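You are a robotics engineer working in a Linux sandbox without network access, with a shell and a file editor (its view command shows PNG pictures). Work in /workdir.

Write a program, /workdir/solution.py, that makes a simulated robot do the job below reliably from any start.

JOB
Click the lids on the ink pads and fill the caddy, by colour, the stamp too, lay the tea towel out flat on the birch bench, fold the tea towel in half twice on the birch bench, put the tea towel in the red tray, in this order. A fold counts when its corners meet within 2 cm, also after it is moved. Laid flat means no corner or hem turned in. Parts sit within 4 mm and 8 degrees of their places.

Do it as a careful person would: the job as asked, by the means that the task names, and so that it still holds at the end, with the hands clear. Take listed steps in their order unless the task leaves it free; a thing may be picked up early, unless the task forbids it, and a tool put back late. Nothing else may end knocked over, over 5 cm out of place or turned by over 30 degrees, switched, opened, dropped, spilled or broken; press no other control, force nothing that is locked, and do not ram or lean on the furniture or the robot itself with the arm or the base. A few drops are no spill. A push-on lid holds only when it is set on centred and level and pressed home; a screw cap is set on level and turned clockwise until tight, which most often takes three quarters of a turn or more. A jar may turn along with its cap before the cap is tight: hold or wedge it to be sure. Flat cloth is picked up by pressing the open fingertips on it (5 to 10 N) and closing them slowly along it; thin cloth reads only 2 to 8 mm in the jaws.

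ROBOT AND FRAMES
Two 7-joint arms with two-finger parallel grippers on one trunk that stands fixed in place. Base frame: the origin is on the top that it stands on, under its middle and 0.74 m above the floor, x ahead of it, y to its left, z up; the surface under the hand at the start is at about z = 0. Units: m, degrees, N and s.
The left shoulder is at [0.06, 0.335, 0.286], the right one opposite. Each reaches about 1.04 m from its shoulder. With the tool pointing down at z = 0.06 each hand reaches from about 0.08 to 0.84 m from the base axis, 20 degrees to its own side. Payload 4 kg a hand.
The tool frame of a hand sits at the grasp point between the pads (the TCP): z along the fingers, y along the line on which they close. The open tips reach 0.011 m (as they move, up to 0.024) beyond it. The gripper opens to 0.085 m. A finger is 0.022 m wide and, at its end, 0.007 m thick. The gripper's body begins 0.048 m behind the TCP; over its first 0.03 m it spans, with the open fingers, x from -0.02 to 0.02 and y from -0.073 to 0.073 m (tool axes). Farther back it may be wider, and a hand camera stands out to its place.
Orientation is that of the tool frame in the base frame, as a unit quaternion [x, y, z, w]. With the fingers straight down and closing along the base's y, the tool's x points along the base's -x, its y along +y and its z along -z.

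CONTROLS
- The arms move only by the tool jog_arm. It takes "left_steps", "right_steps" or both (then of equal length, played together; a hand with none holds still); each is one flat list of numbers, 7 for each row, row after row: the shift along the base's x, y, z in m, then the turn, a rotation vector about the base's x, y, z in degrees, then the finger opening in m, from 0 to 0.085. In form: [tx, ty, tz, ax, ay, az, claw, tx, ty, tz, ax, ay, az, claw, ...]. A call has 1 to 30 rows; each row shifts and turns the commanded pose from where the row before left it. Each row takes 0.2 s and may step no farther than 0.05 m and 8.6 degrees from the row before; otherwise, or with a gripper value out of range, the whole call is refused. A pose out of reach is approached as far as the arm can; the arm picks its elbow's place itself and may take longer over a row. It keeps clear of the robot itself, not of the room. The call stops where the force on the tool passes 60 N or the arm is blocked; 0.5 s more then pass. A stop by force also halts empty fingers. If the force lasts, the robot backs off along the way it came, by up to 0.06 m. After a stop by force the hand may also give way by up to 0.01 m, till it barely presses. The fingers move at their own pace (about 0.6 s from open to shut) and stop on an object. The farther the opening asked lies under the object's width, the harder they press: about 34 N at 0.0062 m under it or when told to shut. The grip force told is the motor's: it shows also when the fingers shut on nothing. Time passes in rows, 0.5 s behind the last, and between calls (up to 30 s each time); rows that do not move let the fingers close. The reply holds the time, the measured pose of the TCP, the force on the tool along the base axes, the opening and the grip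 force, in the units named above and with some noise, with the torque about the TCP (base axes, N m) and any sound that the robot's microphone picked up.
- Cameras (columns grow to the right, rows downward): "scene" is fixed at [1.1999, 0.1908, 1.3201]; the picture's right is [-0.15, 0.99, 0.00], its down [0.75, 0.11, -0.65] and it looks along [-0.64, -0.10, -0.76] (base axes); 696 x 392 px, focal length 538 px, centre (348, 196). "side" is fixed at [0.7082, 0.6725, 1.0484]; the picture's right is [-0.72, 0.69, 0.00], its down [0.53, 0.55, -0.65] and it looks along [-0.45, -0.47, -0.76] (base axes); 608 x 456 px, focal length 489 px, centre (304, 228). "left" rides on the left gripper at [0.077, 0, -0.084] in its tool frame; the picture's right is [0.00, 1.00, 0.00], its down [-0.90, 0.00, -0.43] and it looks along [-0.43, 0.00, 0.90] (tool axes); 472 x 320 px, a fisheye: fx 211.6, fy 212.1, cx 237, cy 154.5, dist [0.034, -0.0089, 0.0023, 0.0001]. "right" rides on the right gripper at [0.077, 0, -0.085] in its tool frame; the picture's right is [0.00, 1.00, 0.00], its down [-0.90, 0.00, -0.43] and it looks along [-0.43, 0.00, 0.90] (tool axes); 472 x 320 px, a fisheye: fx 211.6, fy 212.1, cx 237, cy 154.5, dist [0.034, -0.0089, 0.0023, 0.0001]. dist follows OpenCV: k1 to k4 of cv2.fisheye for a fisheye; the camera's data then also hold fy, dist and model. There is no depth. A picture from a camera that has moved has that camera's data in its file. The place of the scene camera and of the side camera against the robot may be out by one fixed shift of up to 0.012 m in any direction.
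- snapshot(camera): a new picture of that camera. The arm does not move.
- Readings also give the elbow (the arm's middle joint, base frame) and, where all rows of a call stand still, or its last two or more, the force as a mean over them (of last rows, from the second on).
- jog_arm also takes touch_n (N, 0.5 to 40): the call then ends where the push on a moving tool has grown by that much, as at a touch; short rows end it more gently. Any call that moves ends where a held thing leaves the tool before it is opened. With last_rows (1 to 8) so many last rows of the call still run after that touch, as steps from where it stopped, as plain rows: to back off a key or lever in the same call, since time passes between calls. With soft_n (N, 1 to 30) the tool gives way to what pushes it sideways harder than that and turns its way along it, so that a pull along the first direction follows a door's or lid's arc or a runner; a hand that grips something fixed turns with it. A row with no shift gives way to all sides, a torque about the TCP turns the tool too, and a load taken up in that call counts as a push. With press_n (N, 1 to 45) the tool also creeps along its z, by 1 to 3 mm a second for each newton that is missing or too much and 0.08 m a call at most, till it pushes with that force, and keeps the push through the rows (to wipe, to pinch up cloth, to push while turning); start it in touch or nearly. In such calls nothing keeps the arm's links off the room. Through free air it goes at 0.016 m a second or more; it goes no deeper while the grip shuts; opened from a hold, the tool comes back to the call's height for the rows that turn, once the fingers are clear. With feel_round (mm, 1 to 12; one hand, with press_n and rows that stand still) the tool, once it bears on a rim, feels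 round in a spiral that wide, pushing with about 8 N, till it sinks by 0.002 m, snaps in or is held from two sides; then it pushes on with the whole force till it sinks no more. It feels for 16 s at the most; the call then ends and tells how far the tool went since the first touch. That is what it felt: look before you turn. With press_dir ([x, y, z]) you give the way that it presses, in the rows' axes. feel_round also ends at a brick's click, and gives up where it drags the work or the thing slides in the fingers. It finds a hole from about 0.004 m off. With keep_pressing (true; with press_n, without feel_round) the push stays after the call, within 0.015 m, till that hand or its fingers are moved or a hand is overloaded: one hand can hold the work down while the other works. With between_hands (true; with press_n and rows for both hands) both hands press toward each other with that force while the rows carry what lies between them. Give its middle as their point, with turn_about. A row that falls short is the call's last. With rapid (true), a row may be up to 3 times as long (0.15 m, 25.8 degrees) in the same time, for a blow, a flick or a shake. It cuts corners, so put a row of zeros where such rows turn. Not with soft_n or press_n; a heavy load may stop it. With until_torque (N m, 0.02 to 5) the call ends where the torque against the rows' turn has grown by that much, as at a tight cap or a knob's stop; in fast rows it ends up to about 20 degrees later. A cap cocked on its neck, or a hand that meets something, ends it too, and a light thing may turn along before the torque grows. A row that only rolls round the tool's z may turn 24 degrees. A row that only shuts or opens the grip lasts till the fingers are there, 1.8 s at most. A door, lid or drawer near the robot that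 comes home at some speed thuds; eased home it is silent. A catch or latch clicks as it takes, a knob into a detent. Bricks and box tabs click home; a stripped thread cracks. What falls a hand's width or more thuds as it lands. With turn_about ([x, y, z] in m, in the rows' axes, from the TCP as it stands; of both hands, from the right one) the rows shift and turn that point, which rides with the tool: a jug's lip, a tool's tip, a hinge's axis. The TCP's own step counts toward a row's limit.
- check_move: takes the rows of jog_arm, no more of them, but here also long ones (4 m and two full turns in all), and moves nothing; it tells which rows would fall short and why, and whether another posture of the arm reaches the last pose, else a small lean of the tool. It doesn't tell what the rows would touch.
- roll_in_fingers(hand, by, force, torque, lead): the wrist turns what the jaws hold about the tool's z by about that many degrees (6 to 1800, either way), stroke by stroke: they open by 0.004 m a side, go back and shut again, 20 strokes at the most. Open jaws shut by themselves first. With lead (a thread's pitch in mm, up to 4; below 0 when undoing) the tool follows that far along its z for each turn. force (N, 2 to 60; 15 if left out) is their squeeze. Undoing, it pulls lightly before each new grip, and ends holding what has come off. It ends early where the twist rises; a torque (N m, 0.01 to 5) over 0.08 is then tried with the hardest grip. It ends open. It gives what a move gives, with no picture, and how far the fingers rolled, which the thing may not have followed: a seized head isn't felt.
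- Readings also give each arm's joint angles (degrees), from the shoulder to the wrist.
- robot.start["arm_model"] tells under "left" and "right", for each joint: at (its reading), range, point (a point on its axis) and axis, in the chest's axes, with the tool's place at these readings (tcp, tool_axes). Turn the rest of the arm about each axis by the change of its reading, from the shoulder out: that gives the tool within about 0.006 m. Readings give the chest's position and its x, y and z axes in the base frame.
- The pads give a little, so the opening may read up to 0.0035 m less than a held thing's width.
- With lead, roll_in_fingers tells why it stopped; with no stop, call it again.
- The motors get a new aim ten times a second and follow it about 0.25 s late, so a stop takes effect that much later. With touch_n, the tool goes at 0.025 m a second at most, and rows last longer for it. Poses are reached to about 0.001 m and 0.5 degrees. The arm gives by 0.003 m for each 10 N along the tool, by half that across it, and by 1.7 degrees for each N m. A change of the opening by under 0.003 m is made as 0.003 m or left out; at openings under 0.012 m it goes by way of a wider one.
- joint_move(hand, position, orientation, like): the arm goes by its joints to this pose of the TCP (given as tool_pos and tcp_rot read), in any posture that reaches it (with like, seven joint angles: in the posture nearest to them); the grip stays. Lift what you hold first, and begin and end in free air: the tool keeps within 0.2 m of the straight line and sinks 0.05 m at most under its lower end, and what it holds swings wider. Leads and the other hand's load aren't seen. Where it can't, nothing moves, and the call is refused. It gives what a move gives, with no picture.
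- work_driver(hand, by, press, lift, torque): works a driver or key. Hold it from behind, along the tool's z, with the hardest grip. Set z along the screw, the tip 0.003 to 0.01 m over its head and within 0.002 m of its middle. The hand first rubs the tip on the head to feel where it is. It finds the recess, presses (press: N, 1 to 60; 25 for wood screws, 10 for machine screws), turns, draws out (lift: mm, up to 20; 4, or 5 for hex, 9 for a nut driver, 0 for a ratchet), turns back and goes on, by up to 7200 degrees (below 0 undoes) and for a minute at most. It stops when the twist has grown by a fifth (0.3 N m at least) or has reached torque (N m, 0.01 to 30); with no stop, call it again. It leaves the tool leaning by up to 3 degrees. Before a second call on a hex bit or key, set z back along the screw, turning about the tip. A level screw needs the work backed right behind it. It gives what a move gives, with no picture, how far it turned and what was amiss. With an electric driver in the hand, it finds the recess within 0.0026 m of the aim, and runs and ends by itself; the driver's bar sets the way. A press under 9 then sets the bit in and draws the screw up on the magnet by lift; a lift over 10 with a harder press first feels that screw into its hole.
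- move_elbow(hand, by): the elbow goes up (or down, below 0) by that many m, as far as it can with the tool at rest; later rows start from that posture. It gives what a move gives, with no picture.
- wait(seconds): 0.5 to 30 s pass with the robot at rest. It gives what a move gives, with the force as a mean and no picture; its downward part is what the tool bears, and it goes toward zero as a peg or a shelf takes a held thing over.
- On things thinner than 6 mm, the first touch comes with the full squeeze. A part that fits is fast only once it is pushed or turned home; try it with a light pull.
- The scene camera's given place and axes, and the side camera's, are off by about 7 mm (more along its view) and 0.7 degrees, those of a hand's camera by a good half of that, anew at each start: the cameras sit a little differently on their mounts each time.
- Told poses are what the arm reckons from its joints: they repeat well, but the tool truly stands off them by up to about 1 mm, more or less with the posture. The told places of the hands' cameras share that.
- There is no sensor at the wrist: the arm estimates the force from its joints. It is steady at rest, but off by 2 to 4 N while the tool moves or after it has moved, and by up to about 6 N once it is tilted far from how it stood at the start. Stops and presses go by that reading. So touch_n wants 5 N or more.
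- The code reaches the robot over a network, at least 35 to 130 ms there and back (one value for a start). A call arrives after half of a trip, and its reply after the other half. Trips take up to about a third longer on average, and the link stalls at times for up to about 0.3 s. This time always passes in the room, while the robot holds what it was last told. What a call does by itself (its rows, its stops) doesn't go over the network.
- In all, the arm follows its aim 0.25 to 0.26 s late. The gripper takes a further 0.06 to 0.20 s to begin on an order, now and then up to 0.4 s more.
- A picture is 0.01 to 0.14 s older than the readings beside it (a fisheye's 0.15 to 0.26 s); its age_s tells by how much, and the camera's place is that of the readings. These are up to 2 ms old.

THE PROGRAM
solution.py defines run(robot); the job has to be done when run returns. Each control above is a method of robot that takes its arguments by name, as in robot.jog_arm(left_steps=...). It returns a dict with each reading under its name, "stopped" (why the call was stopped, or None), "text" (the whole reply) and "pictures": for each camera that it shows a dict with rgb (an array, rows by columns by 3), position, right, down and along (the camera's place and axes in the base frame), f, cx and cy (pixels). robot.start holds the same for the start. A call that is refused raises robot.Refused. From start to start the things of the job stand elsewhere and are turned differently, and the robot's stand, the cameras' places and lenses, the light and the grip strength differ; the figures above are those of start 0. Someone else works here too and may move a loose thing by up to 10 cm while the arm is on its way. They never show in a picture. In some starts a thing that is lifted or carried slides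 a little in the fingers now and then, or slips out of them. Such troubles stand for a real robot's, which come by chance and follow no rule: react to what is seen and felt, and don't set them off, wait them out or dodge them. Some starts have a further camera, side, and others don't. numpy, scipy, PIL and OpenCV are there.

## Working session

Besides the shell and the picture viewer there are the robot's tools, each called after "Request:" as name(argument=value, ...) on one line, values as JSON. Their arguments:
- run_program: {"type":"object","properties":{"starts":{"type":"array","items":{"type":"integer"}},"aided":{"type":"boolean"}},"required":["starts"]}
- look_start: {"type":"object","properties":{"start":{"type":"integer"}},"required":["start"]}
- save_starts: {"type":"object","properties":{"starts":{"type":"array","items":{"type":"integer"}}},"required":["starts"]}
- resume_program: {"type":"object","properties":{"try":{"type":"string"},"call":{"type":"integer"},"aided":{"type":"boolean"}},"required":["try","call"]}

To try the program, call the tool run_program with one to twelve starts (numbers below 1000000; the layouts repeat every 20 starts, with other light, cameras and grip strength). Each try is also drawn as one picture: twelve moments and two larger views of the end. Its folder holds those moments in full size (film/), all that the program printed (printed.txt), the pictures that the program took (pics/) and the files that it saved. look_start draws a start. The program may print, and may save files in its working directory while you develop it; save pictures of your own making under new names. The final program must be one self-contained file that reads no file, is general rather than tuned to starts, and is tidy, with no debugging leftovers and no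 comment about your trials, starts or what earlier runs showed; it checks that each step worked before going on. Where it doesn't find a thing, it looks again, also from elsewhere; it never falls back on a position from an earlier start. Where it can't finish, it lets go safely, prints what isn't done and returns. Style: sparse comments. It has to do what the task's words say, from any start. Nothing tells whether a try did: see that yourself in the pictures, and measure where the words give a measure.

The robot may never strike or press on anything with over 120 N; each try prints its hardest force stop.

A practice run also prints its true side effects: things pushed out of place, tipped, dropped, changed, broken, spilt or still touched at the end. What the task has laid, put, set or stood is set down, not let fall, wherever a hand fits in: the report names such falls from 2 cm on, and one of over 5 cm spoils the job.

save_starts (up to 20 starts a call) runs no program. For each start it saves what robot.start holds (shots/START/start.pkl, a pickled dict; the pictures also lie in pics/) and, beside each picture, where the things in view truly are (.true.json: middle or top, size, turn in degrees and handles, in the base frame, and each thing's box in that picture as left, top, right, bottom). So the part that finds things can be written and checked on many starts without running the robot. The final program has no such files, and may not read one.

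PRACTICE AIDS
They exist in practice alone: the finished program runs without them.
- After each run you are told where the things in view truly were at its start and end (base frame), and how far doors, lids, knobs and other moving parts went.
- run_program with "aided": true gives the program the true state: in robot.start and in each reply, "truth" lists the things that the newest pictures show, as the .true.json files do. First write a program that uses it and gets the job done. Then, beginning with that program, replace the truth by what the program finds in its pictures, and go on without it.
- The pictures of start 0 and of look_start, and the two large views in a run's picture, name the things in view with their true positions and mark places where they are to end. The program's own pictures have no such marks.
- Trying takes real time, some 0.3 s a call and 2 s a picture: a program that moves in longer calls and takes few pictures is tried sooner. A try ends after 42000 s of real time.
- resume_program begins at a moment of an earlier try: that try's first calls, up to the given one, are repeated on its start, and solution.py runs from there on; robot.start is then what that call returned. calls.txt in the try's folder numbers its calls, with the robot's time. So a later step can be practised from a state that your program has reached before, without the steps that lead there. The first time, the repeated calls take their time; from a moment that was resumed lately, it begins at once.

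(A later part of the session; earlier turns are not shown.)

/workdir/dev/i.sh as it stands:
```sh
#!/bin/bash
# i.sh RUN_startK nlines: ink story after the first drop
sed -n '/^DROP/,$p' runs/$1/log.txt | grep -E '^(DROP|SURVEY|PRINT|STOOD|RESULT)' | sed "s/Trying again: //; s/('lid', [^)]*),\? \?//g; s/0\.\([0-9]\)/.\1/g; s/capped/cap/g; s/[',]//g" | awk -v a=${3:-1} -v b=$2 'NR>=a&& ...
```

Request:
run_program(starts=[78,79,80,81,82,83,84,85], aided=true)

```text
start 78: the program ran to its end; ended at 903 s after 454 calls; force stops 0; side effects: none; picture: runs/073_start78/film.png
truly, at the start (base frame, m): round ink pad middle [0.355, -0.436, 0.018], turned -164.0 degrees; round ink pad middle [0.418, -0.243, 0.02], turned 90.0 degrees; round ink pad middle [0.484, -0.315, 0.02], turned 90.0 degrees; round ink pad middle [0.352, -0.243, 0.02], turned 90.0 degrees; star stamp middle [0.418, -0.315, 0.031], turned 90.0 degrees; ink pad lid middle [0.497, -0.235, 0.014], turned -40.0 degrees; ink pad lid middle [0.445, -0.432, 0.012], turned 28.0 degrees; ink pad lid middle [0.349, -0.301, 0.014], turned -97.0 degrees; ink pad lid middle [0.508, -0.396, 0.014], turned -180.0 degrees; tea towel middle [0.323, 0.015, 0.022], its own corners [[0.434, 0.057, 0.001], [0.34, 0.016, 0.001], [0.254, 0.09, 0.001], [0.331, -0.024, 0.002]], 19% lying open; birch bench top [0.165, 0.03, 0.0], turned 90.0 degrees; towel tray top [0.348, 0.373, 0.004], turned 94.0 degrees; ink board middle [0.36, -0.315, 0.003], turned 90.0 degrees; red tray middle [0.348, 0.373, 0.018], turned 94.0 degrees; ink caddy middle [0.258, -0.315, 0.013], turned 90.0 degrees
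truly, at the end (base frame, m): round ink pad middle [0.285, -0.351, 0.026], turned 144.0 degrees; round ink pad middle [0.286, -0.284, 0.026], turned 118.0 degrees; round ink pad middle [0.229, -0.383, 0.026], turned 89.0 degrees; round ink pad middle [0.231, -0.251, 0.026], turned 89.0 degrees; star stamp middle [0.231, -0.318, 0.037], turned 90.0 degrees; ink pad lid middle [0.285, -0.351, 0.04], turned -29.0 degrees; ink pad lid middle [0.286, -0.284, 0.04], turned 135.0 degrees; ink pad lid middle [0.229, -0.383, 0.04], turned -76.0 degrees; ink pad lid middle [0.231, -0.251, 0.04], turned -163.0 degrees; tea towel middle [0.323, 0.015, 0.022], its own corners [[0.434, 0.057, 0.001], [0.34, 0.016, 0.001], [0.254, 0.09, 0.001], [0.331, -0.024, 0.002]], 19% lying open; towel tray top [0.348, 0.373, 0.004], turned 94.0 degrees; ink board middle [0.36, -0.317, 0.003], turned 89.0 degrees; ink caddy middle [0.258, -0.317, 0.013], turned 89.0 degrees; red tray middle [0.348, 0.373, 0.018], turned 94.0 degrees; yellow t-shirt middle [0.209, -0.57, 0.032], its own corners (two of the hem, then the upper outer ends) [[0.205, -0.491, 0.001], [0.213, -0.563, 0.001], [0.111, -0.619, 0.001], [0.286, -0.515, 0.001]], the middle of its top edge [0.187, -0.654, 0.005], 20% lying open

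start 79: the program ran to its end; ended at 594 s after 333 calls; force stops 0; side effects: none; picture: runs/073_start79/film.png
truly, at the start (base frame, m): round ink pad middle [0.352, -0.387, 0.02], turned 90.0 degrees; round ink pad middle [0.418, -0.243, 0.02], turned 90.0 degrees; round ink pad middle [0.484, -0.315, 0.02], turned 90.0 degrees; round ink pad middle [0.356, -0.22, 0.02], turned 110.0 degrees; star stamp middle [0.429, -0.3, 0.031], turned 109.0 degrees; ink pad lid middle [0.486, -0.228, 0.014], turned -102.0 degrees; ink pad lid middle [0.427, -0.42, 0.014], turned 17.0 degrees; ink pad lid middle [0.352, -0.315, 0.014], turned -90.0 degrees; ink pad lid middle [0.506, -0.42, 0.014], turned -148.0 degrees; tea towel middle [0.263, 0.081, 0.021], its own corners [[0.4, 0.137, 0.001], [0.287, 0.073, 0.001], [0.179, 0.14, 0.001], [0.286, 0.045, 0.008]], 20% lying open; birch bench top [0.165, 0.03, 0.0], turned 90.0 degrees; towel tray top [0.348, 0.33, 0.004], turned 73.0 degrees; red tray middle [0.348, 0.33, 0.018], turned 73.0 degrees; ink board middle [0.36, -0.315, 0.003], turned 90.0 degrees; ink caddy middle [0.258, -0.315, 0.013], turned 90.0 degrees
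truly, at the end (base frame, m): round ink pad middle [0.285, -0.348, 0.026], turned 100.0 degrees; round ink pad middle [0.285, -0.282, 0.026], turned 101.0 degrees; round ink pad middle [0.231, -0.382, 0.026], turned 90.0 degrees; round ink pad middle [0.23, -0.249, 0.026], turned 114.0 degrees; star stamp middle [0.231, -0.316, 0.037], turned 119.0 degrees; ink pad lid middle [0.285, -0.348, 0.04], turned -93.0 degrees; ink pad lid middle [0.285, -0.282, 0.04], turned 78.0 degrees; ink pad lid middle [0.231, -0.382, 0.04], turned -100.0 degrees; ink pad lid middle [0.23, -0.249, 0.04], turned -88.0 degrees; tea towel middle [0.263, 0.081, 0.021], its own corners [[0.4, 0.137, 0.001], [0.287, 0.073, 0.001], [0.179, 0.14, 0.001], [0.286, 0.045, 0.008]], 20% lying open; birch bench top [0.165, 0.03, 0.0], turned 90.0 degrees; towel tray top [0.348, 0.33, 0.004], turned 73.0 degrees; ink board middle [0.36, -0.315, 0.003], turned 90.0 degrees; red tray middle [0.348, 0.33, 0.018], turned 73.0 degrees; ink caddy middle [0.258, -0.315, 0.013], turned 90.0 degrees; yellow t-shirt middle [0.209, -0.57, 0.032], its own corners (two of the hem, then the upper outer ends) [[0.205, -0.491, 0.001], [0.213, -0.563, 0.001], [0.111, -0.619, 0.001], [0.286, -0.515, 0.001]], the middle of its top edge [0.187, -0.654, 0.005], 20% lying open

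start 80: the program ran to its end; ended at 667 s after 365 calls; force stops 0; side effects: none; picture: runs/073_start80/film.png
truly, at the start (base frame, m): round ink pad middle [0.352, -0.387, 0.02], turned 90.0 degrees; round ink pad middle [0.413, -0.222, 0.02], turned -4.0 degrees; round ink pad middle [0.511, -0.285, 0.02], turned -11.0 degrees; round ink pad middle [0.349, -0.221, 0.02], turned -155.0 degrees; star stamp middle [0.41, -0.331, 0.031], turned 76.0 degrees; ink pad lid middle [0.472, -0.229, 0.014], turned 96.0 degrees; ink pad lid middle [0.418, -0.428, 0.014], turned -73.0 degrees; ink pad lid middle [0.352, -0.315, 0.014], turned -90.0 degrees; ink pad lid middle [0.523, -0.5, 0.008], turned -140.0 degrees; tea towel middle [0.275, 0.039, 0.023], its own corners [[0.381, 0.094, 0.001], [0.293, 0.033, 0.001], [0.182, 0.112, 0.001], [0.245, 0.072, 0.019]], 17% lying open; birch bench top [0.165, 0.03, 0.0], turned 90.0 degrees; towel tray top [0.301, 0.362, 0.004], turned 81.0 degrees; ink board middle [0.36, -0.315, 0.003], turned 90.0 degrees; ink caddy middle [0.258, -0.315, 0.013], turned 90.0 degrees; red tray middle [0.301, 0.362, 0.018], turned 81.0 degrees
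truly, at the end (base frame, m): round ink pad middle [0.286, -0.348, 0.026], turned 159.0 degrees; round ink pad middle [0.287, -0.282, 0.026], turned -4.0 degrees; round ink pad middle [0.231, -0.381, 0.026], turned -31.0 degrees; round ink pad middle [0.231, -0.249, 0.026], turned -154.0 degrees; star stamp middle [0.232, -0.315, 0.037], turned 146.0 degrees; ink pad lid middle [0.286, -0.348, 0.04], turned 165.0 degrees; ink pad lid middle [0.287, -0.282, 0.04], turned -13.0 degrees; ink pad lid middle [0.231, -0.381, 0.04], turned -120.0 degrees; ink pad lid middle [0.231, -0.249, 0.04], turned -140.0 degrees; tea towel middle [0.275, 0.039, 0.023], its own corners [[0.381, 0.094, 0.001], [0.293, 0.033, 0.001], [0.182, 0.112, 0.001], [0.245, 0.072, 0.019]], 17% lying open; towel tray top [0.301, 0.362, 0.004], turned 81.0 degrees; ink board middle [0.36, -0.315, 0.003], turned 90.0 degrees; red tray middle [0.301, 0.362, 0.018], turned 81.0 degrees; ink caddy middle [0.259, -0.315, 0.013], turned 90.0 degrees; yellow t-shirt middle [0.209, -0.57, 0.032], its own corners (two of the hem, then the upper outer ends) [[0.205, -0.491, 0.001], [0.213, -0.563, 0.001], [0.111, -0.619, 0.001], [0.286, -0.515, 0.001]], the middle of its top edge [0.187, -0.654, 0.005], 20% lying open

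start 81: the program ran to its end; ended at 1130 s after 520 calls; force stops 0; side effects: none; picture: runs/073_start81/film.png
truly, at the start (base frame, m): round ink pad middle [0.352, -0.387, 0.02], turned 90.0 degrees; round ink pad middle [0.418, -0.243, 0.02], turned 90.0 degrees; round ink pad middle [0.477, -0.273, 0.02], turned -159.0 degrees; round ink pad middle [0.36, -0.199, 0.019], turned -11.0 degrees; star stamp middle [0.418, -0.315, 0.031], turned 90.0 degrees; ink pad lid middle [0.478, -0.195, 0.012], turned -179.0 degrees; ink pad lid middle [0.419, -0.434, 0.012], turned 88.0 degrees; ink pad lid middle [0.352, -0.315, 0.014], turned -90.0 degrees; ink pad lid middle [0.504, -0.419, 0.014], turned -65.0 degrees; tea towel middle [0.296, 0.057, 0.016], its own corners [[0.386, 0.12, 0.001], [0.315, 0.056, 0.001], [0.2, 0.095, 0.002], [0.343, -0.049, 0.001]], 24% lying open; birch bench top [0.165, 0.03, 0.0], turned 90.0 degrees; towel tray top [0.386, 0.328, 0.004], turned 87.0 degrees; red tray middle [0.386, 0.328, 0.018], turned 87.0 degrees; ink board middle [0.36, -0.315, 0.003], turned 90.0 degrees; ink caddy middle [0.258, -0.315, 0.013], turned 90.0 degrees
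truly, at the end (base frame, m): round ink pad middle [0.287, -0.347, 0.026], turned 141.0 degrees; round ink pad middle [0.286, -0.281, 0.026], turned 120.0 degrees; round ink pad middle [0.232, -0.381, 0.026], turned -168.0 degrees; round ink pad middle [0.402, -0.153, 0.014], turned 5.0 degrees; star stamp middle [0.232, -0.315, 0.037], turned 91.0 degrees; ink pad lid middle [0.287, -0.347, 0.04], turned -140.0 degrees; ink pad lid middle [0.286, -0.281, 0.04], turned 178.0 degrees; ink pad lid middle [0.232, -0.381, 0.04], turned -119.0 degrees; ink pad lid middle [0.451, -0.284, 0.014], turned 100.0 degrees; tea towel middle [0.296, 0.057, 0.016], its own corners [[0.386, 0.12, 0.001], [0.315, 0.056, 0.001], [0.2, 0.095, 0.002], [0.343, -0.049, 0.001]], 24% lying open; birch bench top [0.165, 0.03, 0.0], turned 90.0 degrees; towel tray top [0.386, 0.328, 0.004], turned 87.0 degrees; ink board middle [0.36, -0.315, 0.003], turned 90.0 degrees; ink caddy middle [0.259, -0.315, 0.013], turned 90.0 degrees; red tray middle [0.386, 0.328, 0.018], turned 87.0 degrees; yellow t-shirt middle [0.209, -0.57, 0.032], its own corners (two of the hem, then the upper outer ends) [[0.205, -0.491, 0.001], [0.213, -0.563, 0.001], [0.111, -0.619, 0.001], [0.286, -0.515, 0.001]], the middle of its top edge [0.187, -0.654, 0.005], 20% lying open

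start 82: the program ran to its end; ended at 981 s after 495 calls; force stops 0; side effects: none; picture: runs/073_start82/film.png
truly, at the start (base frame, m): round ink pad middle [0.352, -0.387, 0.02], turned 90.0 degrees; round ink pad middle [0.399, -0.259, 0.02], turned 166.0 degrees; round ink pad middle [0.519, -0.329, 0.02], turned -109.0 degrees; round ink pad middle [0.352, -0.194, 0.018], turned -69.0 degrees; star stamp middle [0.418, -0.315, 0.031], turned 90.0 degrees; ink pad lid middle [0.484, -0.243, 0.014], turned -90.0 degrees; ink pad lid middle [0.418, -0.387, 0.014], turned -90.0 degrees; ink pad lid middle [0.352, -0.315, 0.014], turned -90.0 degrees; ink pad lid middle [0.501, -0.42, 0.014], turned -147.0 degrees; tea towel middle [0.257, -0.016, 0.017], its own corners [[0.37, 0.035, 0.001], [0.279, -0.015, 0.001], [0.189, 0.037, 0.001], [0.214, -0.103, 0.001]], 22% lying open; birch bench top [0.165, 0.03, 0.0], turned 90.0 degrees; towel tray top [0.371, 0.36, 0.004], turned 100.0 degrees; red tray middle [0.371, 0.36, 0.018], turned 100.0 degrees; ink board middle [0.36, -0.315, 0.003], turned 90.0 degrees; ink caddy middle [0.258, -0.315, 0.013], turned 90.0 degrees
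truly, at the end (base frame, m): round ink pad middle [0.286, -0.347, 0.026], turned 100.0 degrees; round ink pad middle [0.285, -0.282, 0.026], turned 175.0 degrees; round ink pad middle [0.232, -0.38, 0.026], turned -137.0 degrees; round ink pad middle [0.232, -0.248, 0.026], turned -104.0 degrees; star stamp middle [0.231, -0.315, 0.037], turned 90.0 degrees; ink pad lid middle [0.286, -0.347, 0.04], turned -80.0 degrees; ink pad lid middle [0.285, -0.282, 0.04], turned -81.0 degrees; ink pad lid middle [0.232, -0.38, 0.04], turned -110.0 degrees; ink pad lid middle [0.232, -0.248, 0.04], turned 101.0 degrees; tea towel middle [0.257, -0.016, 0.017], its own corners [[0.37, 0.035, 0.001], [0.279, -0.015, 0.001], [0.189, 0.037, 0.001], [0.214, -0.103, 0.001]], 22% lying open; birch bench top [0.165, 0.03, 0.0], turned 90.0 degrees; towel tray top [0.371, 0.36, 0.004], turned 100.0 degrees; ink board middle [0.36, -0.315, 0.003], turned 90.0 degrees; red tray middle [0.371, 0.36, 0.018], turned 100.0 degrees; ink caddy middle [0.258, -0.315, 0.013], turned 90.0 degrees; yellow t-shirt middle [0.209, -0.57, 0.032], its own corners (two of the hem, then the upper outer ends) [[0.205, -0.491, 0.001], [0.213, -0.563, 0.001], [0.111, -0.619, 0.001], [0.286, -0.515, 0.001]], the middle of its top edge [0.187, -0.654, 0.005], 20% lying open

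start 83: the program ran to its end; ended at 455 s after 276 calls; force stops 0; side effects: none; picture: runs/073_start83/film.png
truly, at the start (base frame, m): round ink pad middle [0.361, -0.41, 0.02], turned 54.0 degrees; round ink pad middle [0.418, -0.243, 0.02], turned 90.0 degrees; round ink pad middle [0.484, -0.315, 0.02], turned 90.0 degrees; round ink pad middle [0.352, -0.243, 0.02], turned 90.0 degrees; star stamp middle [0.418, -0.315, 0.031], turned 90.0 degrees; ink pad lid middle [0.484, -0.243, 0.014], turned -90.0 degrees; ink pad lid middle [0.43, -0.414, 0.014], turned -100.0 degrees; ink pad lid middle [0.352, -0.315, 0.014], turned -90.0 degrees; ink pad lid middle [0.535, -0.378, 0.012], turned 59.0 degrees; tea towel middle [0.304, 0.066, 0.019], its own corners [[0.422, 0.099, 0.001], [0.322, 0.076, 0.003], [0.207, 0.156, 0.001], [0.288, -0.022, 0.026]], 18% lying open; birch bench top [0.165, 0.03, 0.0], turned 90.0 degrees; towel tray top [0.341, 0.373, 0.004], turned 104.0 degrees; red tray middle [0.341, 0.373, 0.018], turned 104.0 degrees; ink board middle [0.36, -0.315, 0.003], turned 90.0 degrees; ink caddy middle [0.258, -0.315, 0.013], turned 90.0 degrees
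truly, at the end (base frame, m): round ink pad middle [0.286, -0.348, 0.026], turned 64.0 degrees; round ink pad middle [0.285, -0.282, 0.026], turned 117.0 degrees; round ink pad middle [0.231, -0.382, 0.026], turned 77.0 degrees; round ink pad middle [0.231, -0.25, 0.026], turned 77.0 degrees; star stamp middle [0.23, -0.316, 0.037], turned 90.0 degrees; ink pad lid middle [0.286, -0.348, 0.04], turned -81.0 degrees; ink pad lid middle [0.285, -0.282, 0.04], turned -73.0 degrees; ink pad lid middle [0.231, -0.382, 0.04], turned -111.0 degrees; ink pad lid middle [0.231, -0.25, 0.04], turned 36.0 degrees; tea towel middle [0.304, 0.066, 0.019], its own corners [[0.422, 0.099, 0.001], [0.322, 0.076, 0.003], [0.207, 0.156, 0.001], [0.288, -0.022, 0.026]], 18% lying open; birch bench top [0.165, 0.03, 0.0], turned 90.0 degrees; towel tray top [0.341, 0.373, 0.004], turned 104.0 degrees; ink board middle [0.36, -0.315, 0.003], turned 90.0 degrees; ink caddy middle [0.258, -0.315, 0.013], turned 90.0 degrees; red tray middle [0.341, 0.373, 0.018], turned 104.0 degrees; yellow t-shirt middle [0.209, -0.57, 0.032], its own corners (two of the hem, then the upper outer ends) [[0.205, -0.491, 0.001], [0.213, -0.563, 0.001], [0.111, -0.619, 0.001], [0.286, -0.515, 0.001]], the middle of its top edge [0.187, -0.654, 0.005], 20% lying open

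start 84: the program ran to its end; ended at 895 s after 484 calls; force stops 0; side effects: ink green on the floor; ink green lid on the floor; picture: runs/073_start84/film.png
truly, at the start (base frame, m): round ink pad middle [0.352, -0.437, 0.02], turned 90.0 degrees; round ink pad middle [0.418, -0.293, 0.02], turned 90.0 degrees; round ink pad middle [0.506, -0.357, 0.02], turned 63.0 degrees; round ink pad middle [0.352, -0.293, 0.02], turned 90.0 degrees; star stamp middle [0.418, -0.365, 0.031], turned 90.0 degrees; ink pad lid middle [0.47, -0.268, 0.014], turned 2.0 degrees; ink pad lid middle [0.418, -0.437, 0.014], turned -90.0 degrees; ink pad lid middle [0.352, -0.365, 0.014], turned -90.0 degrees; ink pad lid middle [0.474, -0.474, 0.014], turned 11.0 degrees; tea towel middle [0.389, 0.022, 0.02], its own corners [[0.504, 0.072, 0.001], [0.406, 0.023, 0.001], [0.284, 0.092, 0.001], [0.412, -0.066, 0.001]], 20% lying open; birch bench top [0.165, -0.02, 0.0], turned 90.0 degrees; towel tray top [0.37, 0.279, 0.004], turned 85.0 degrees; ink board middle [0.36, -0.365, 0.003], turned 90.0 degrees; red tray middle [0.37, 0.279, 0.018], turned 85.0 degrees; ink caddy middle [0.258, -0.365, 0.013], turned 90.0 degrees
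truly, at the end (base frame, m): round ink pad middle [0.287, -0.398, 0.026], turned 90.0 degrees; round ink pad middle [0.287, -0.332, 0.026], turned 110.0 degrees; round ink pad middle [0.176, -0.229, -0.722], turned -87.0 degrees; round ink pad middle [0.231, -0.299, 0.026], turned 91.0 degrees; star stamp middle [0.232, -0.365, 0.037], turned 91.0 degrees; ink pad lid middle [0.287, -0.398, 0.04], turned -19.0 degrees; ink pad lid middle [0.287, -0.332, 0.04], turned -70.0 degrees; ink pad lid middle [0.163, -0.23, -0.722], turned 93.0 degrees; ink pad lid middle [0.231, -0.299, 0.04], turned 65.0 degrees; tea towel middle [0.389, 0.022, 0.02], its own corners [[0.504, 0.072, 0.001], [0.406, 0.023, 0.001], [0.284, 0.092, 0.001], [0.412, -0.066, 0.001]], 20% lying open; birch bench top [0.165, -0.02, 0.0], turned 90.0 degrees; towel tray top [0.37, 0.279, 0.004], turned 85.0 degrees; red tray middle [0.37, 0.279, 0.018], turned 85.0 degrees; yellow t-shirt middle [0.209, -0.62, 0.032], its own corners (two of the hem, then the upper outer ends) [[0.205, -0.541, 0.001], [0.213, -0.613, 0.001], [0.111, -0.669, 0.001], [0.286, -0.565, 0.001]], the middle of its top edge [0.187, -0.704, 0.005], 20% lying open; ink board middle [0.36, -0.365, 0.003], turned 90.0 degrees; ink caddy middle [0.259, -0.365, 0.013], turned 90.0 degrees

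start 85: the program ran to its end; ended at 548 s after 318 calls; force stops 0; side effects: none; picture: runs/073_start85/film.png
truly, at the start (base frame, m): round ink pad middle [0.353, -0.397, 0.02], turned -10.0 degrees; round ink pad middle [0.406, -0.208, 0.02], turned -21.0 degrees; round ink pad middle [0.514, -0.316, 0.02], turned 16.0 degrees; round ink pad middle [0.352, -0.243, 0.02], turned 90.0 degrees; star stamp middle [0.418, -0.315, 0.031], turned 90.0 degrees; ink pad lid middle [0.486, -0.201, 0.013], turned -2.0 degrees; ink pad lid middle [0.42, -0.405, 0.014], turned 95.0 degrees; ink pad lid middle [0.352, -0.315, 0.014], turned -90.0 degrees; ink pad lid middle [0.504, -0.378, 0.014], turned -47.0 degrees; tea towel middle [0.323, 0.068, 0.019], its own corners [[0.445, 0.093, 0.001], [0.35, 0.058, 0.002], [0.253, 0.14, 0.001], [0.273, 0.005, 0.024]], 21% lying open; birch bench top [0.165, 0.03, 0.0], turned 90.0 degrees; towel tray top [0.329, 0.324, 0.004], turned 85.0 degrees; red tray middle [0.329, 0.324, 0.018], turned 85.0 degrees; ink board middle [0.36, -0.315, 0.003], turned 90.0 degrees; ink caddy middle [0.258, -0.315, 0.013], turned 90.0 degrees
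truly, at the end (base frame, m): round ink pad middle [0.286, -0.348, 0.026], turned 0.0 degrees; round ink pad middle [0.287, -0.281, 0.026], turned 49.0 degrees; round ink pad middle [0.232, -0.38, 0.026], turned -14.0 degrees; round ink pad middle [0.232, -0.248, 0.026], turned 89.0 degrees; star stamp middle [0.232, -0.315, 0.037], turned 90.0 degrees; ink pad lid middle [0.286, -0.348, 0.04], turned 63.0 degrees; ink pad lid middle [0.287, -0.281, 0.04], turned 101.0 degrees; ink pad lid middle [0.232, -0.38, 0.04], turned -131.0 degrees; ink pad lid middle [0.232, -0.248, 0.04], turned -17.0 degrees; tea towel middle [0.323, 0.068, 0.019], its own corners [[0.445, 0.093, 0.001], [0.35, 0.058, 0.002], [0.253, 0.14, 0.001], [0.273, 0.005, 0.024]], 21% lying open; birch bench top [0.165, 0.03, 0.0], turned 90.0 degrees; towel tray top [0.329, 0.324, 0.004], turned 85.0 degrees; ink board middle [0.36, -0.315, 0.003], turned 90.0 degrees; ink caddy middle [0.259, -0.315, 0.013], turned 90.0 degrees; red tray middle [0.329, 0.324, 0.018], turned 85.0 degrees; yellow t-shirt middle [0.209, -0.57, 0.032], its own corners (two of the hem, then the upper outer ends) [[0.205, -0.491, 0.001], [0.213, -0.563, 0.001], [0.111, -0.619, 0.001], [0.286, -0.515, 0.001]], the middle of its top edge [0.187, -0.654, 0.005], 20% lying open
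```

```bash
cd /workdir; grep -c '^DROP' runs/073*/log.txt | tr '\n' ' '; for k in 81; do echo == $k; dev/i.sh 073_start$k 40; done; grep -E '^DROP|thud' runs/073_start84/log.txt; dev/i.sh 073_start84 40 | tail -9|cut -c1-150
```

```text
runs/073_start78/log.txt:1 runs/073_start79/log.txt:1 runs/073_start80/log.txt:1 runs/073_start81/log.txt:3 runs/073_start82/log.txt:3 runs/073_start83/log.txt:3 runs/073_start84/log.txt:3 runs/073_start85/log.txt:1 == 81
DROP pad orange at [ 359. -206.   93.] 78
STOOD level 80 o.pad:.80
PRINT the orange pad slipped out of the fingers.
SURVEY 102 194.6 b.pad:.84 p.stamp:.83 g.lid:.83 r.pad:.82 r.lid:.82* b.lid:.80 o.lid:.74 g.pad:.73 o.pad:.70  
DROP lid red at [ 367. -226.   89.] 111
STOOD level 113 r.lid:.88
PRINT the red lid slipped out of the fingers.
SURVEY 150 313.9 o.lid:.85 p.stamp:.82 g.lid:.80 b.lid:.79 r.pad:.78 b.pad:.77 g.pad:.72 o.pad:.69 r.lid:.65  
DROP lid orange at [ 407. -151.   88.] 161
PRINT the orange lid slipped out of the fingers.
SURVEY 185 398.8 p.stamp:.82 r.pad:.76 g.lid:.75 b.lid:.75 g.pad:.72 b.pad:.70 o.pad:.70 r.lid:.68 o.lid:.62*  []
STOOD level 198 o.lid:.82
SURVEY 221 473.6 b.lid:.88 r.pad:.87 p.stamp:.85 g.lid:.80 b.pad:.76 o.pad:.70 r.lid:.67 g.pad:.66 o.lid:.56  []
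PRINT the orange lid did not go over its pad.
SURVEY 265 587.7 o.lid^:.87 g.lid:.85 p.stamp:.82 r.pad:.82 b.lid:.81 b.pad:.74 g.pad:.71 o.pad:.69 r.lid:.62  []
PRINT the fingers did not get round the green lid.
SURVEY 308 703.3 p.stamp:.92 o.lid^:.89 b.lid:.85 b.pad:.82 r.pad:.74 g.pad:.72 o.pad:.71 r.lid:.69 g.lid:.62  []
STOOD level 321 r.pad:.77
SURVEY 344 788.3 p.stamp:.88 o.lid^:.85 r.pad:.83 b.lid:.82 b.pad:.80 g.lid:.79 o.pad:.70 g.pad:.69 r.lid:.65  []
SURVEY 421 931.0 r.cap:.89 p.stamp:.86 o.lid^:.86 b.cap:.77 g.cap:.68 o.pad:.68  []
SURVEY 496 1071.8 o.lid^:.90 o.pad:.72 rbpg []
STOOD 519 o.lid^:.72
PRINT the orange lid is not in the fingers.
RESULT too many surveys
DROP lid orange at [ 480. -455.   89.] 70
DROP lid green at [ 447. -371.   89.] 137
   !! 301 574.7 jog_arm ['heard: thud, thud']
DROP capped green at [ 516. -360.  102.] 302
DROP cap green at [ 516. -360.  102.] 302
PRINT the green cap slipped out of the fingers.
SURVEY 328 612.0 r.cap:.84 b.cap:.73 op [(pad [.176 -.229 -.722] 90) ]
SURVEY 382 71.4  robp [(pad [.176 -.229 -.722] 90) ]
SURVEY 408 761.3  robp [(pad [.176 -.229 -.722] 90) ]
SURVEY 432 799.2  robp [(pad [.176 -.229 -.722] 90) ]
SURVEY 460 856.3  robp [(pad [.176 -.229 -.722] 90) ]
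SURVEY 484 894.8  robp [(pad [.176 -.229 -.722] 90) ]
RESULT too many surveys
```

```bash
cd /workdir && sed -n '/^SURVEY 496/,$p' runs/073_start81/log.txt | cut -c1-200; grep -E '^INSPECT' runs/073_start81/log.txt | grep lid | cut -c1-120; grep -h -A1 -E '^STOOD [0-9]' runs/07[23]*/log.txt runs/061*/log.txt| grep -E 'STOOD|PRINT' | cut -c1-80 | tr '\n' ';'
```

```text
SURVEY 496 1071.8 o.lid^:0.90 o.pad:0.72 rbpg [('lid', [0.498, -0.336, 0.014], 180)]
 check orange lid 0.72 [('lid', [-0.5, -1.2], [0.006, 0.022], 180)]
  lower [0.6 0.1 0.1] [-0.7 -1.3  3.8] 0.0349
  lower [-0.4 -0.9  1.1] [-0.2 -2.7  5.3] 0.0349
STOOD 519 o.lid^:0.72
PRINT Trying again: the orange lid is not in the fingers.
INKDONE 520 1129.7 snaps 3 rt 1321
RESULT too many surveys
INSPECT 95 o.lid:0.80 ['o.lid:0.74'] [('lid', 0)]
INSPECT 102 o.lid:0.77 ['o.pad:0.70'] [('pad', 0)]
INSPECT 128 o.lid:0.86 ['o.pad:0.69'] [('pad', 0)]
INSPECT 136 o.lid:0.85 ['o.lid:0.85'] [('lid', 0)]
INSPECT 150 r.lid:0.66 ['r.lid:0.65'] [('lid', 0)]
INSPECT 177 o.lid:0.79 ['o.pad:0.70'] [('pad', 0)]
INSPECT 185 o.lid:0.63 ['o.lid:0.62'] [('lid', 164)]
INSPECT 214 o.lid:0.73 ['o.lid:0.56'] [('lid', 180)]
INSPECT 221 o.lid:0.70 ['o.pad:0.70'] [('pad', 0)]
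INSPECT 265 o.lid^:0.71 ['o.lid^:0.87'] [('lid', 180)]
INSPECT 285 g.lid:0.72 ['g.lid:0.62'] [('lid', 0)]
INSPECT 301 o.lid^:0.89 ['o.lid^:0.89'] [('lid', 180)]
INSPECT 308 o.lid:0.80 ['o.pad:0.71'] [('pad', 0)]
INSPECT 337 o.lid^:0.85 ['o.lid^:0.85'] [('lid', 180)]
INSPECT 413 o.lid:0.80 ['o.pad:0.68'] [('pad', 0)]
INSPECT 421 o.lid:0.66 ['o.lid^:0.86'] [('lid', 180)]
INSPECT 489 o.lid^:0.92 ['o.lid^:0.90'] [('lid', 180)]
INSPECT 496 o.lid:0.79 ['o.pad:0.72'] [('pad', 0)]
STOOD 276 o.capped>0:0.50;STOOD 362 o.capped>89:0.54;PRINT Trying again: the orange capped is not where it was.;STOOD 381 o.capped>90:0.51;PRINT Trying again: the orange capped is not where it was.;STOOD 426 o.capped>90:0.43;STOOD 279 p.stamp>93:0.65;STOOD 299 r.capped>0:0.48;STOOD 336 b.lid^:0.68;PRINT Trying again: the blue lid is not in the fingers.;STOOD 388 b.lid^:0.63;STOOD 257 o.capped>-163:0.36;STOOD 294 o.capped>-80:0.55;STOOD 328 p.stamp>35:0.74;STOOD 519 o.lid^:0.72;PRINT Trying again: the orange lid is not in the fingers.;STOOD 323 o.lid^:0.62;STOOD 409 o.capped>-87:0.52;PRINT Trying again: the orange capped slipped out of the fingers.;STOOD 456 o.capped>-138:0.42;STOOD 438 r.capped>-176:0.55;STOOD 503 r.capped>-89:0.67;STOOD 611 b.capped>-144:0.73;STOOD 670 b.capped>89:0.67;STOOD 774 p.stamp>-123:0.61;STOOD 456 o.lid^:0.60;PRINT Trying again: the orange lid is not in the fingers.;STOOD 643 o.lid^:0.63;STOOD 848 r.lid^:0.83;STOOD 335 r.capped>-18:0.61;STOOD 512 b.lid^:0.65;STOOD 652 o.lid^:0.59;PRINT Trying again: the orange lid is not in the fingers.;STOOD 707 o.lid^:0.65;STOOD 814 o.capped^:0.72;STOOD 447 b.lid^:0.67;STOOD 521 b.lid^:0.71;STOOD 588 b.lid^:0.78;STOOD 719 r.capped>-15:0.79;STOOD 770 r.capped^:0.72;STOOD 830 r.capped^:0.78;STOOD 873 g.capped>24:0.63;STOOD 913 r.capped>-89:0.63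;
```

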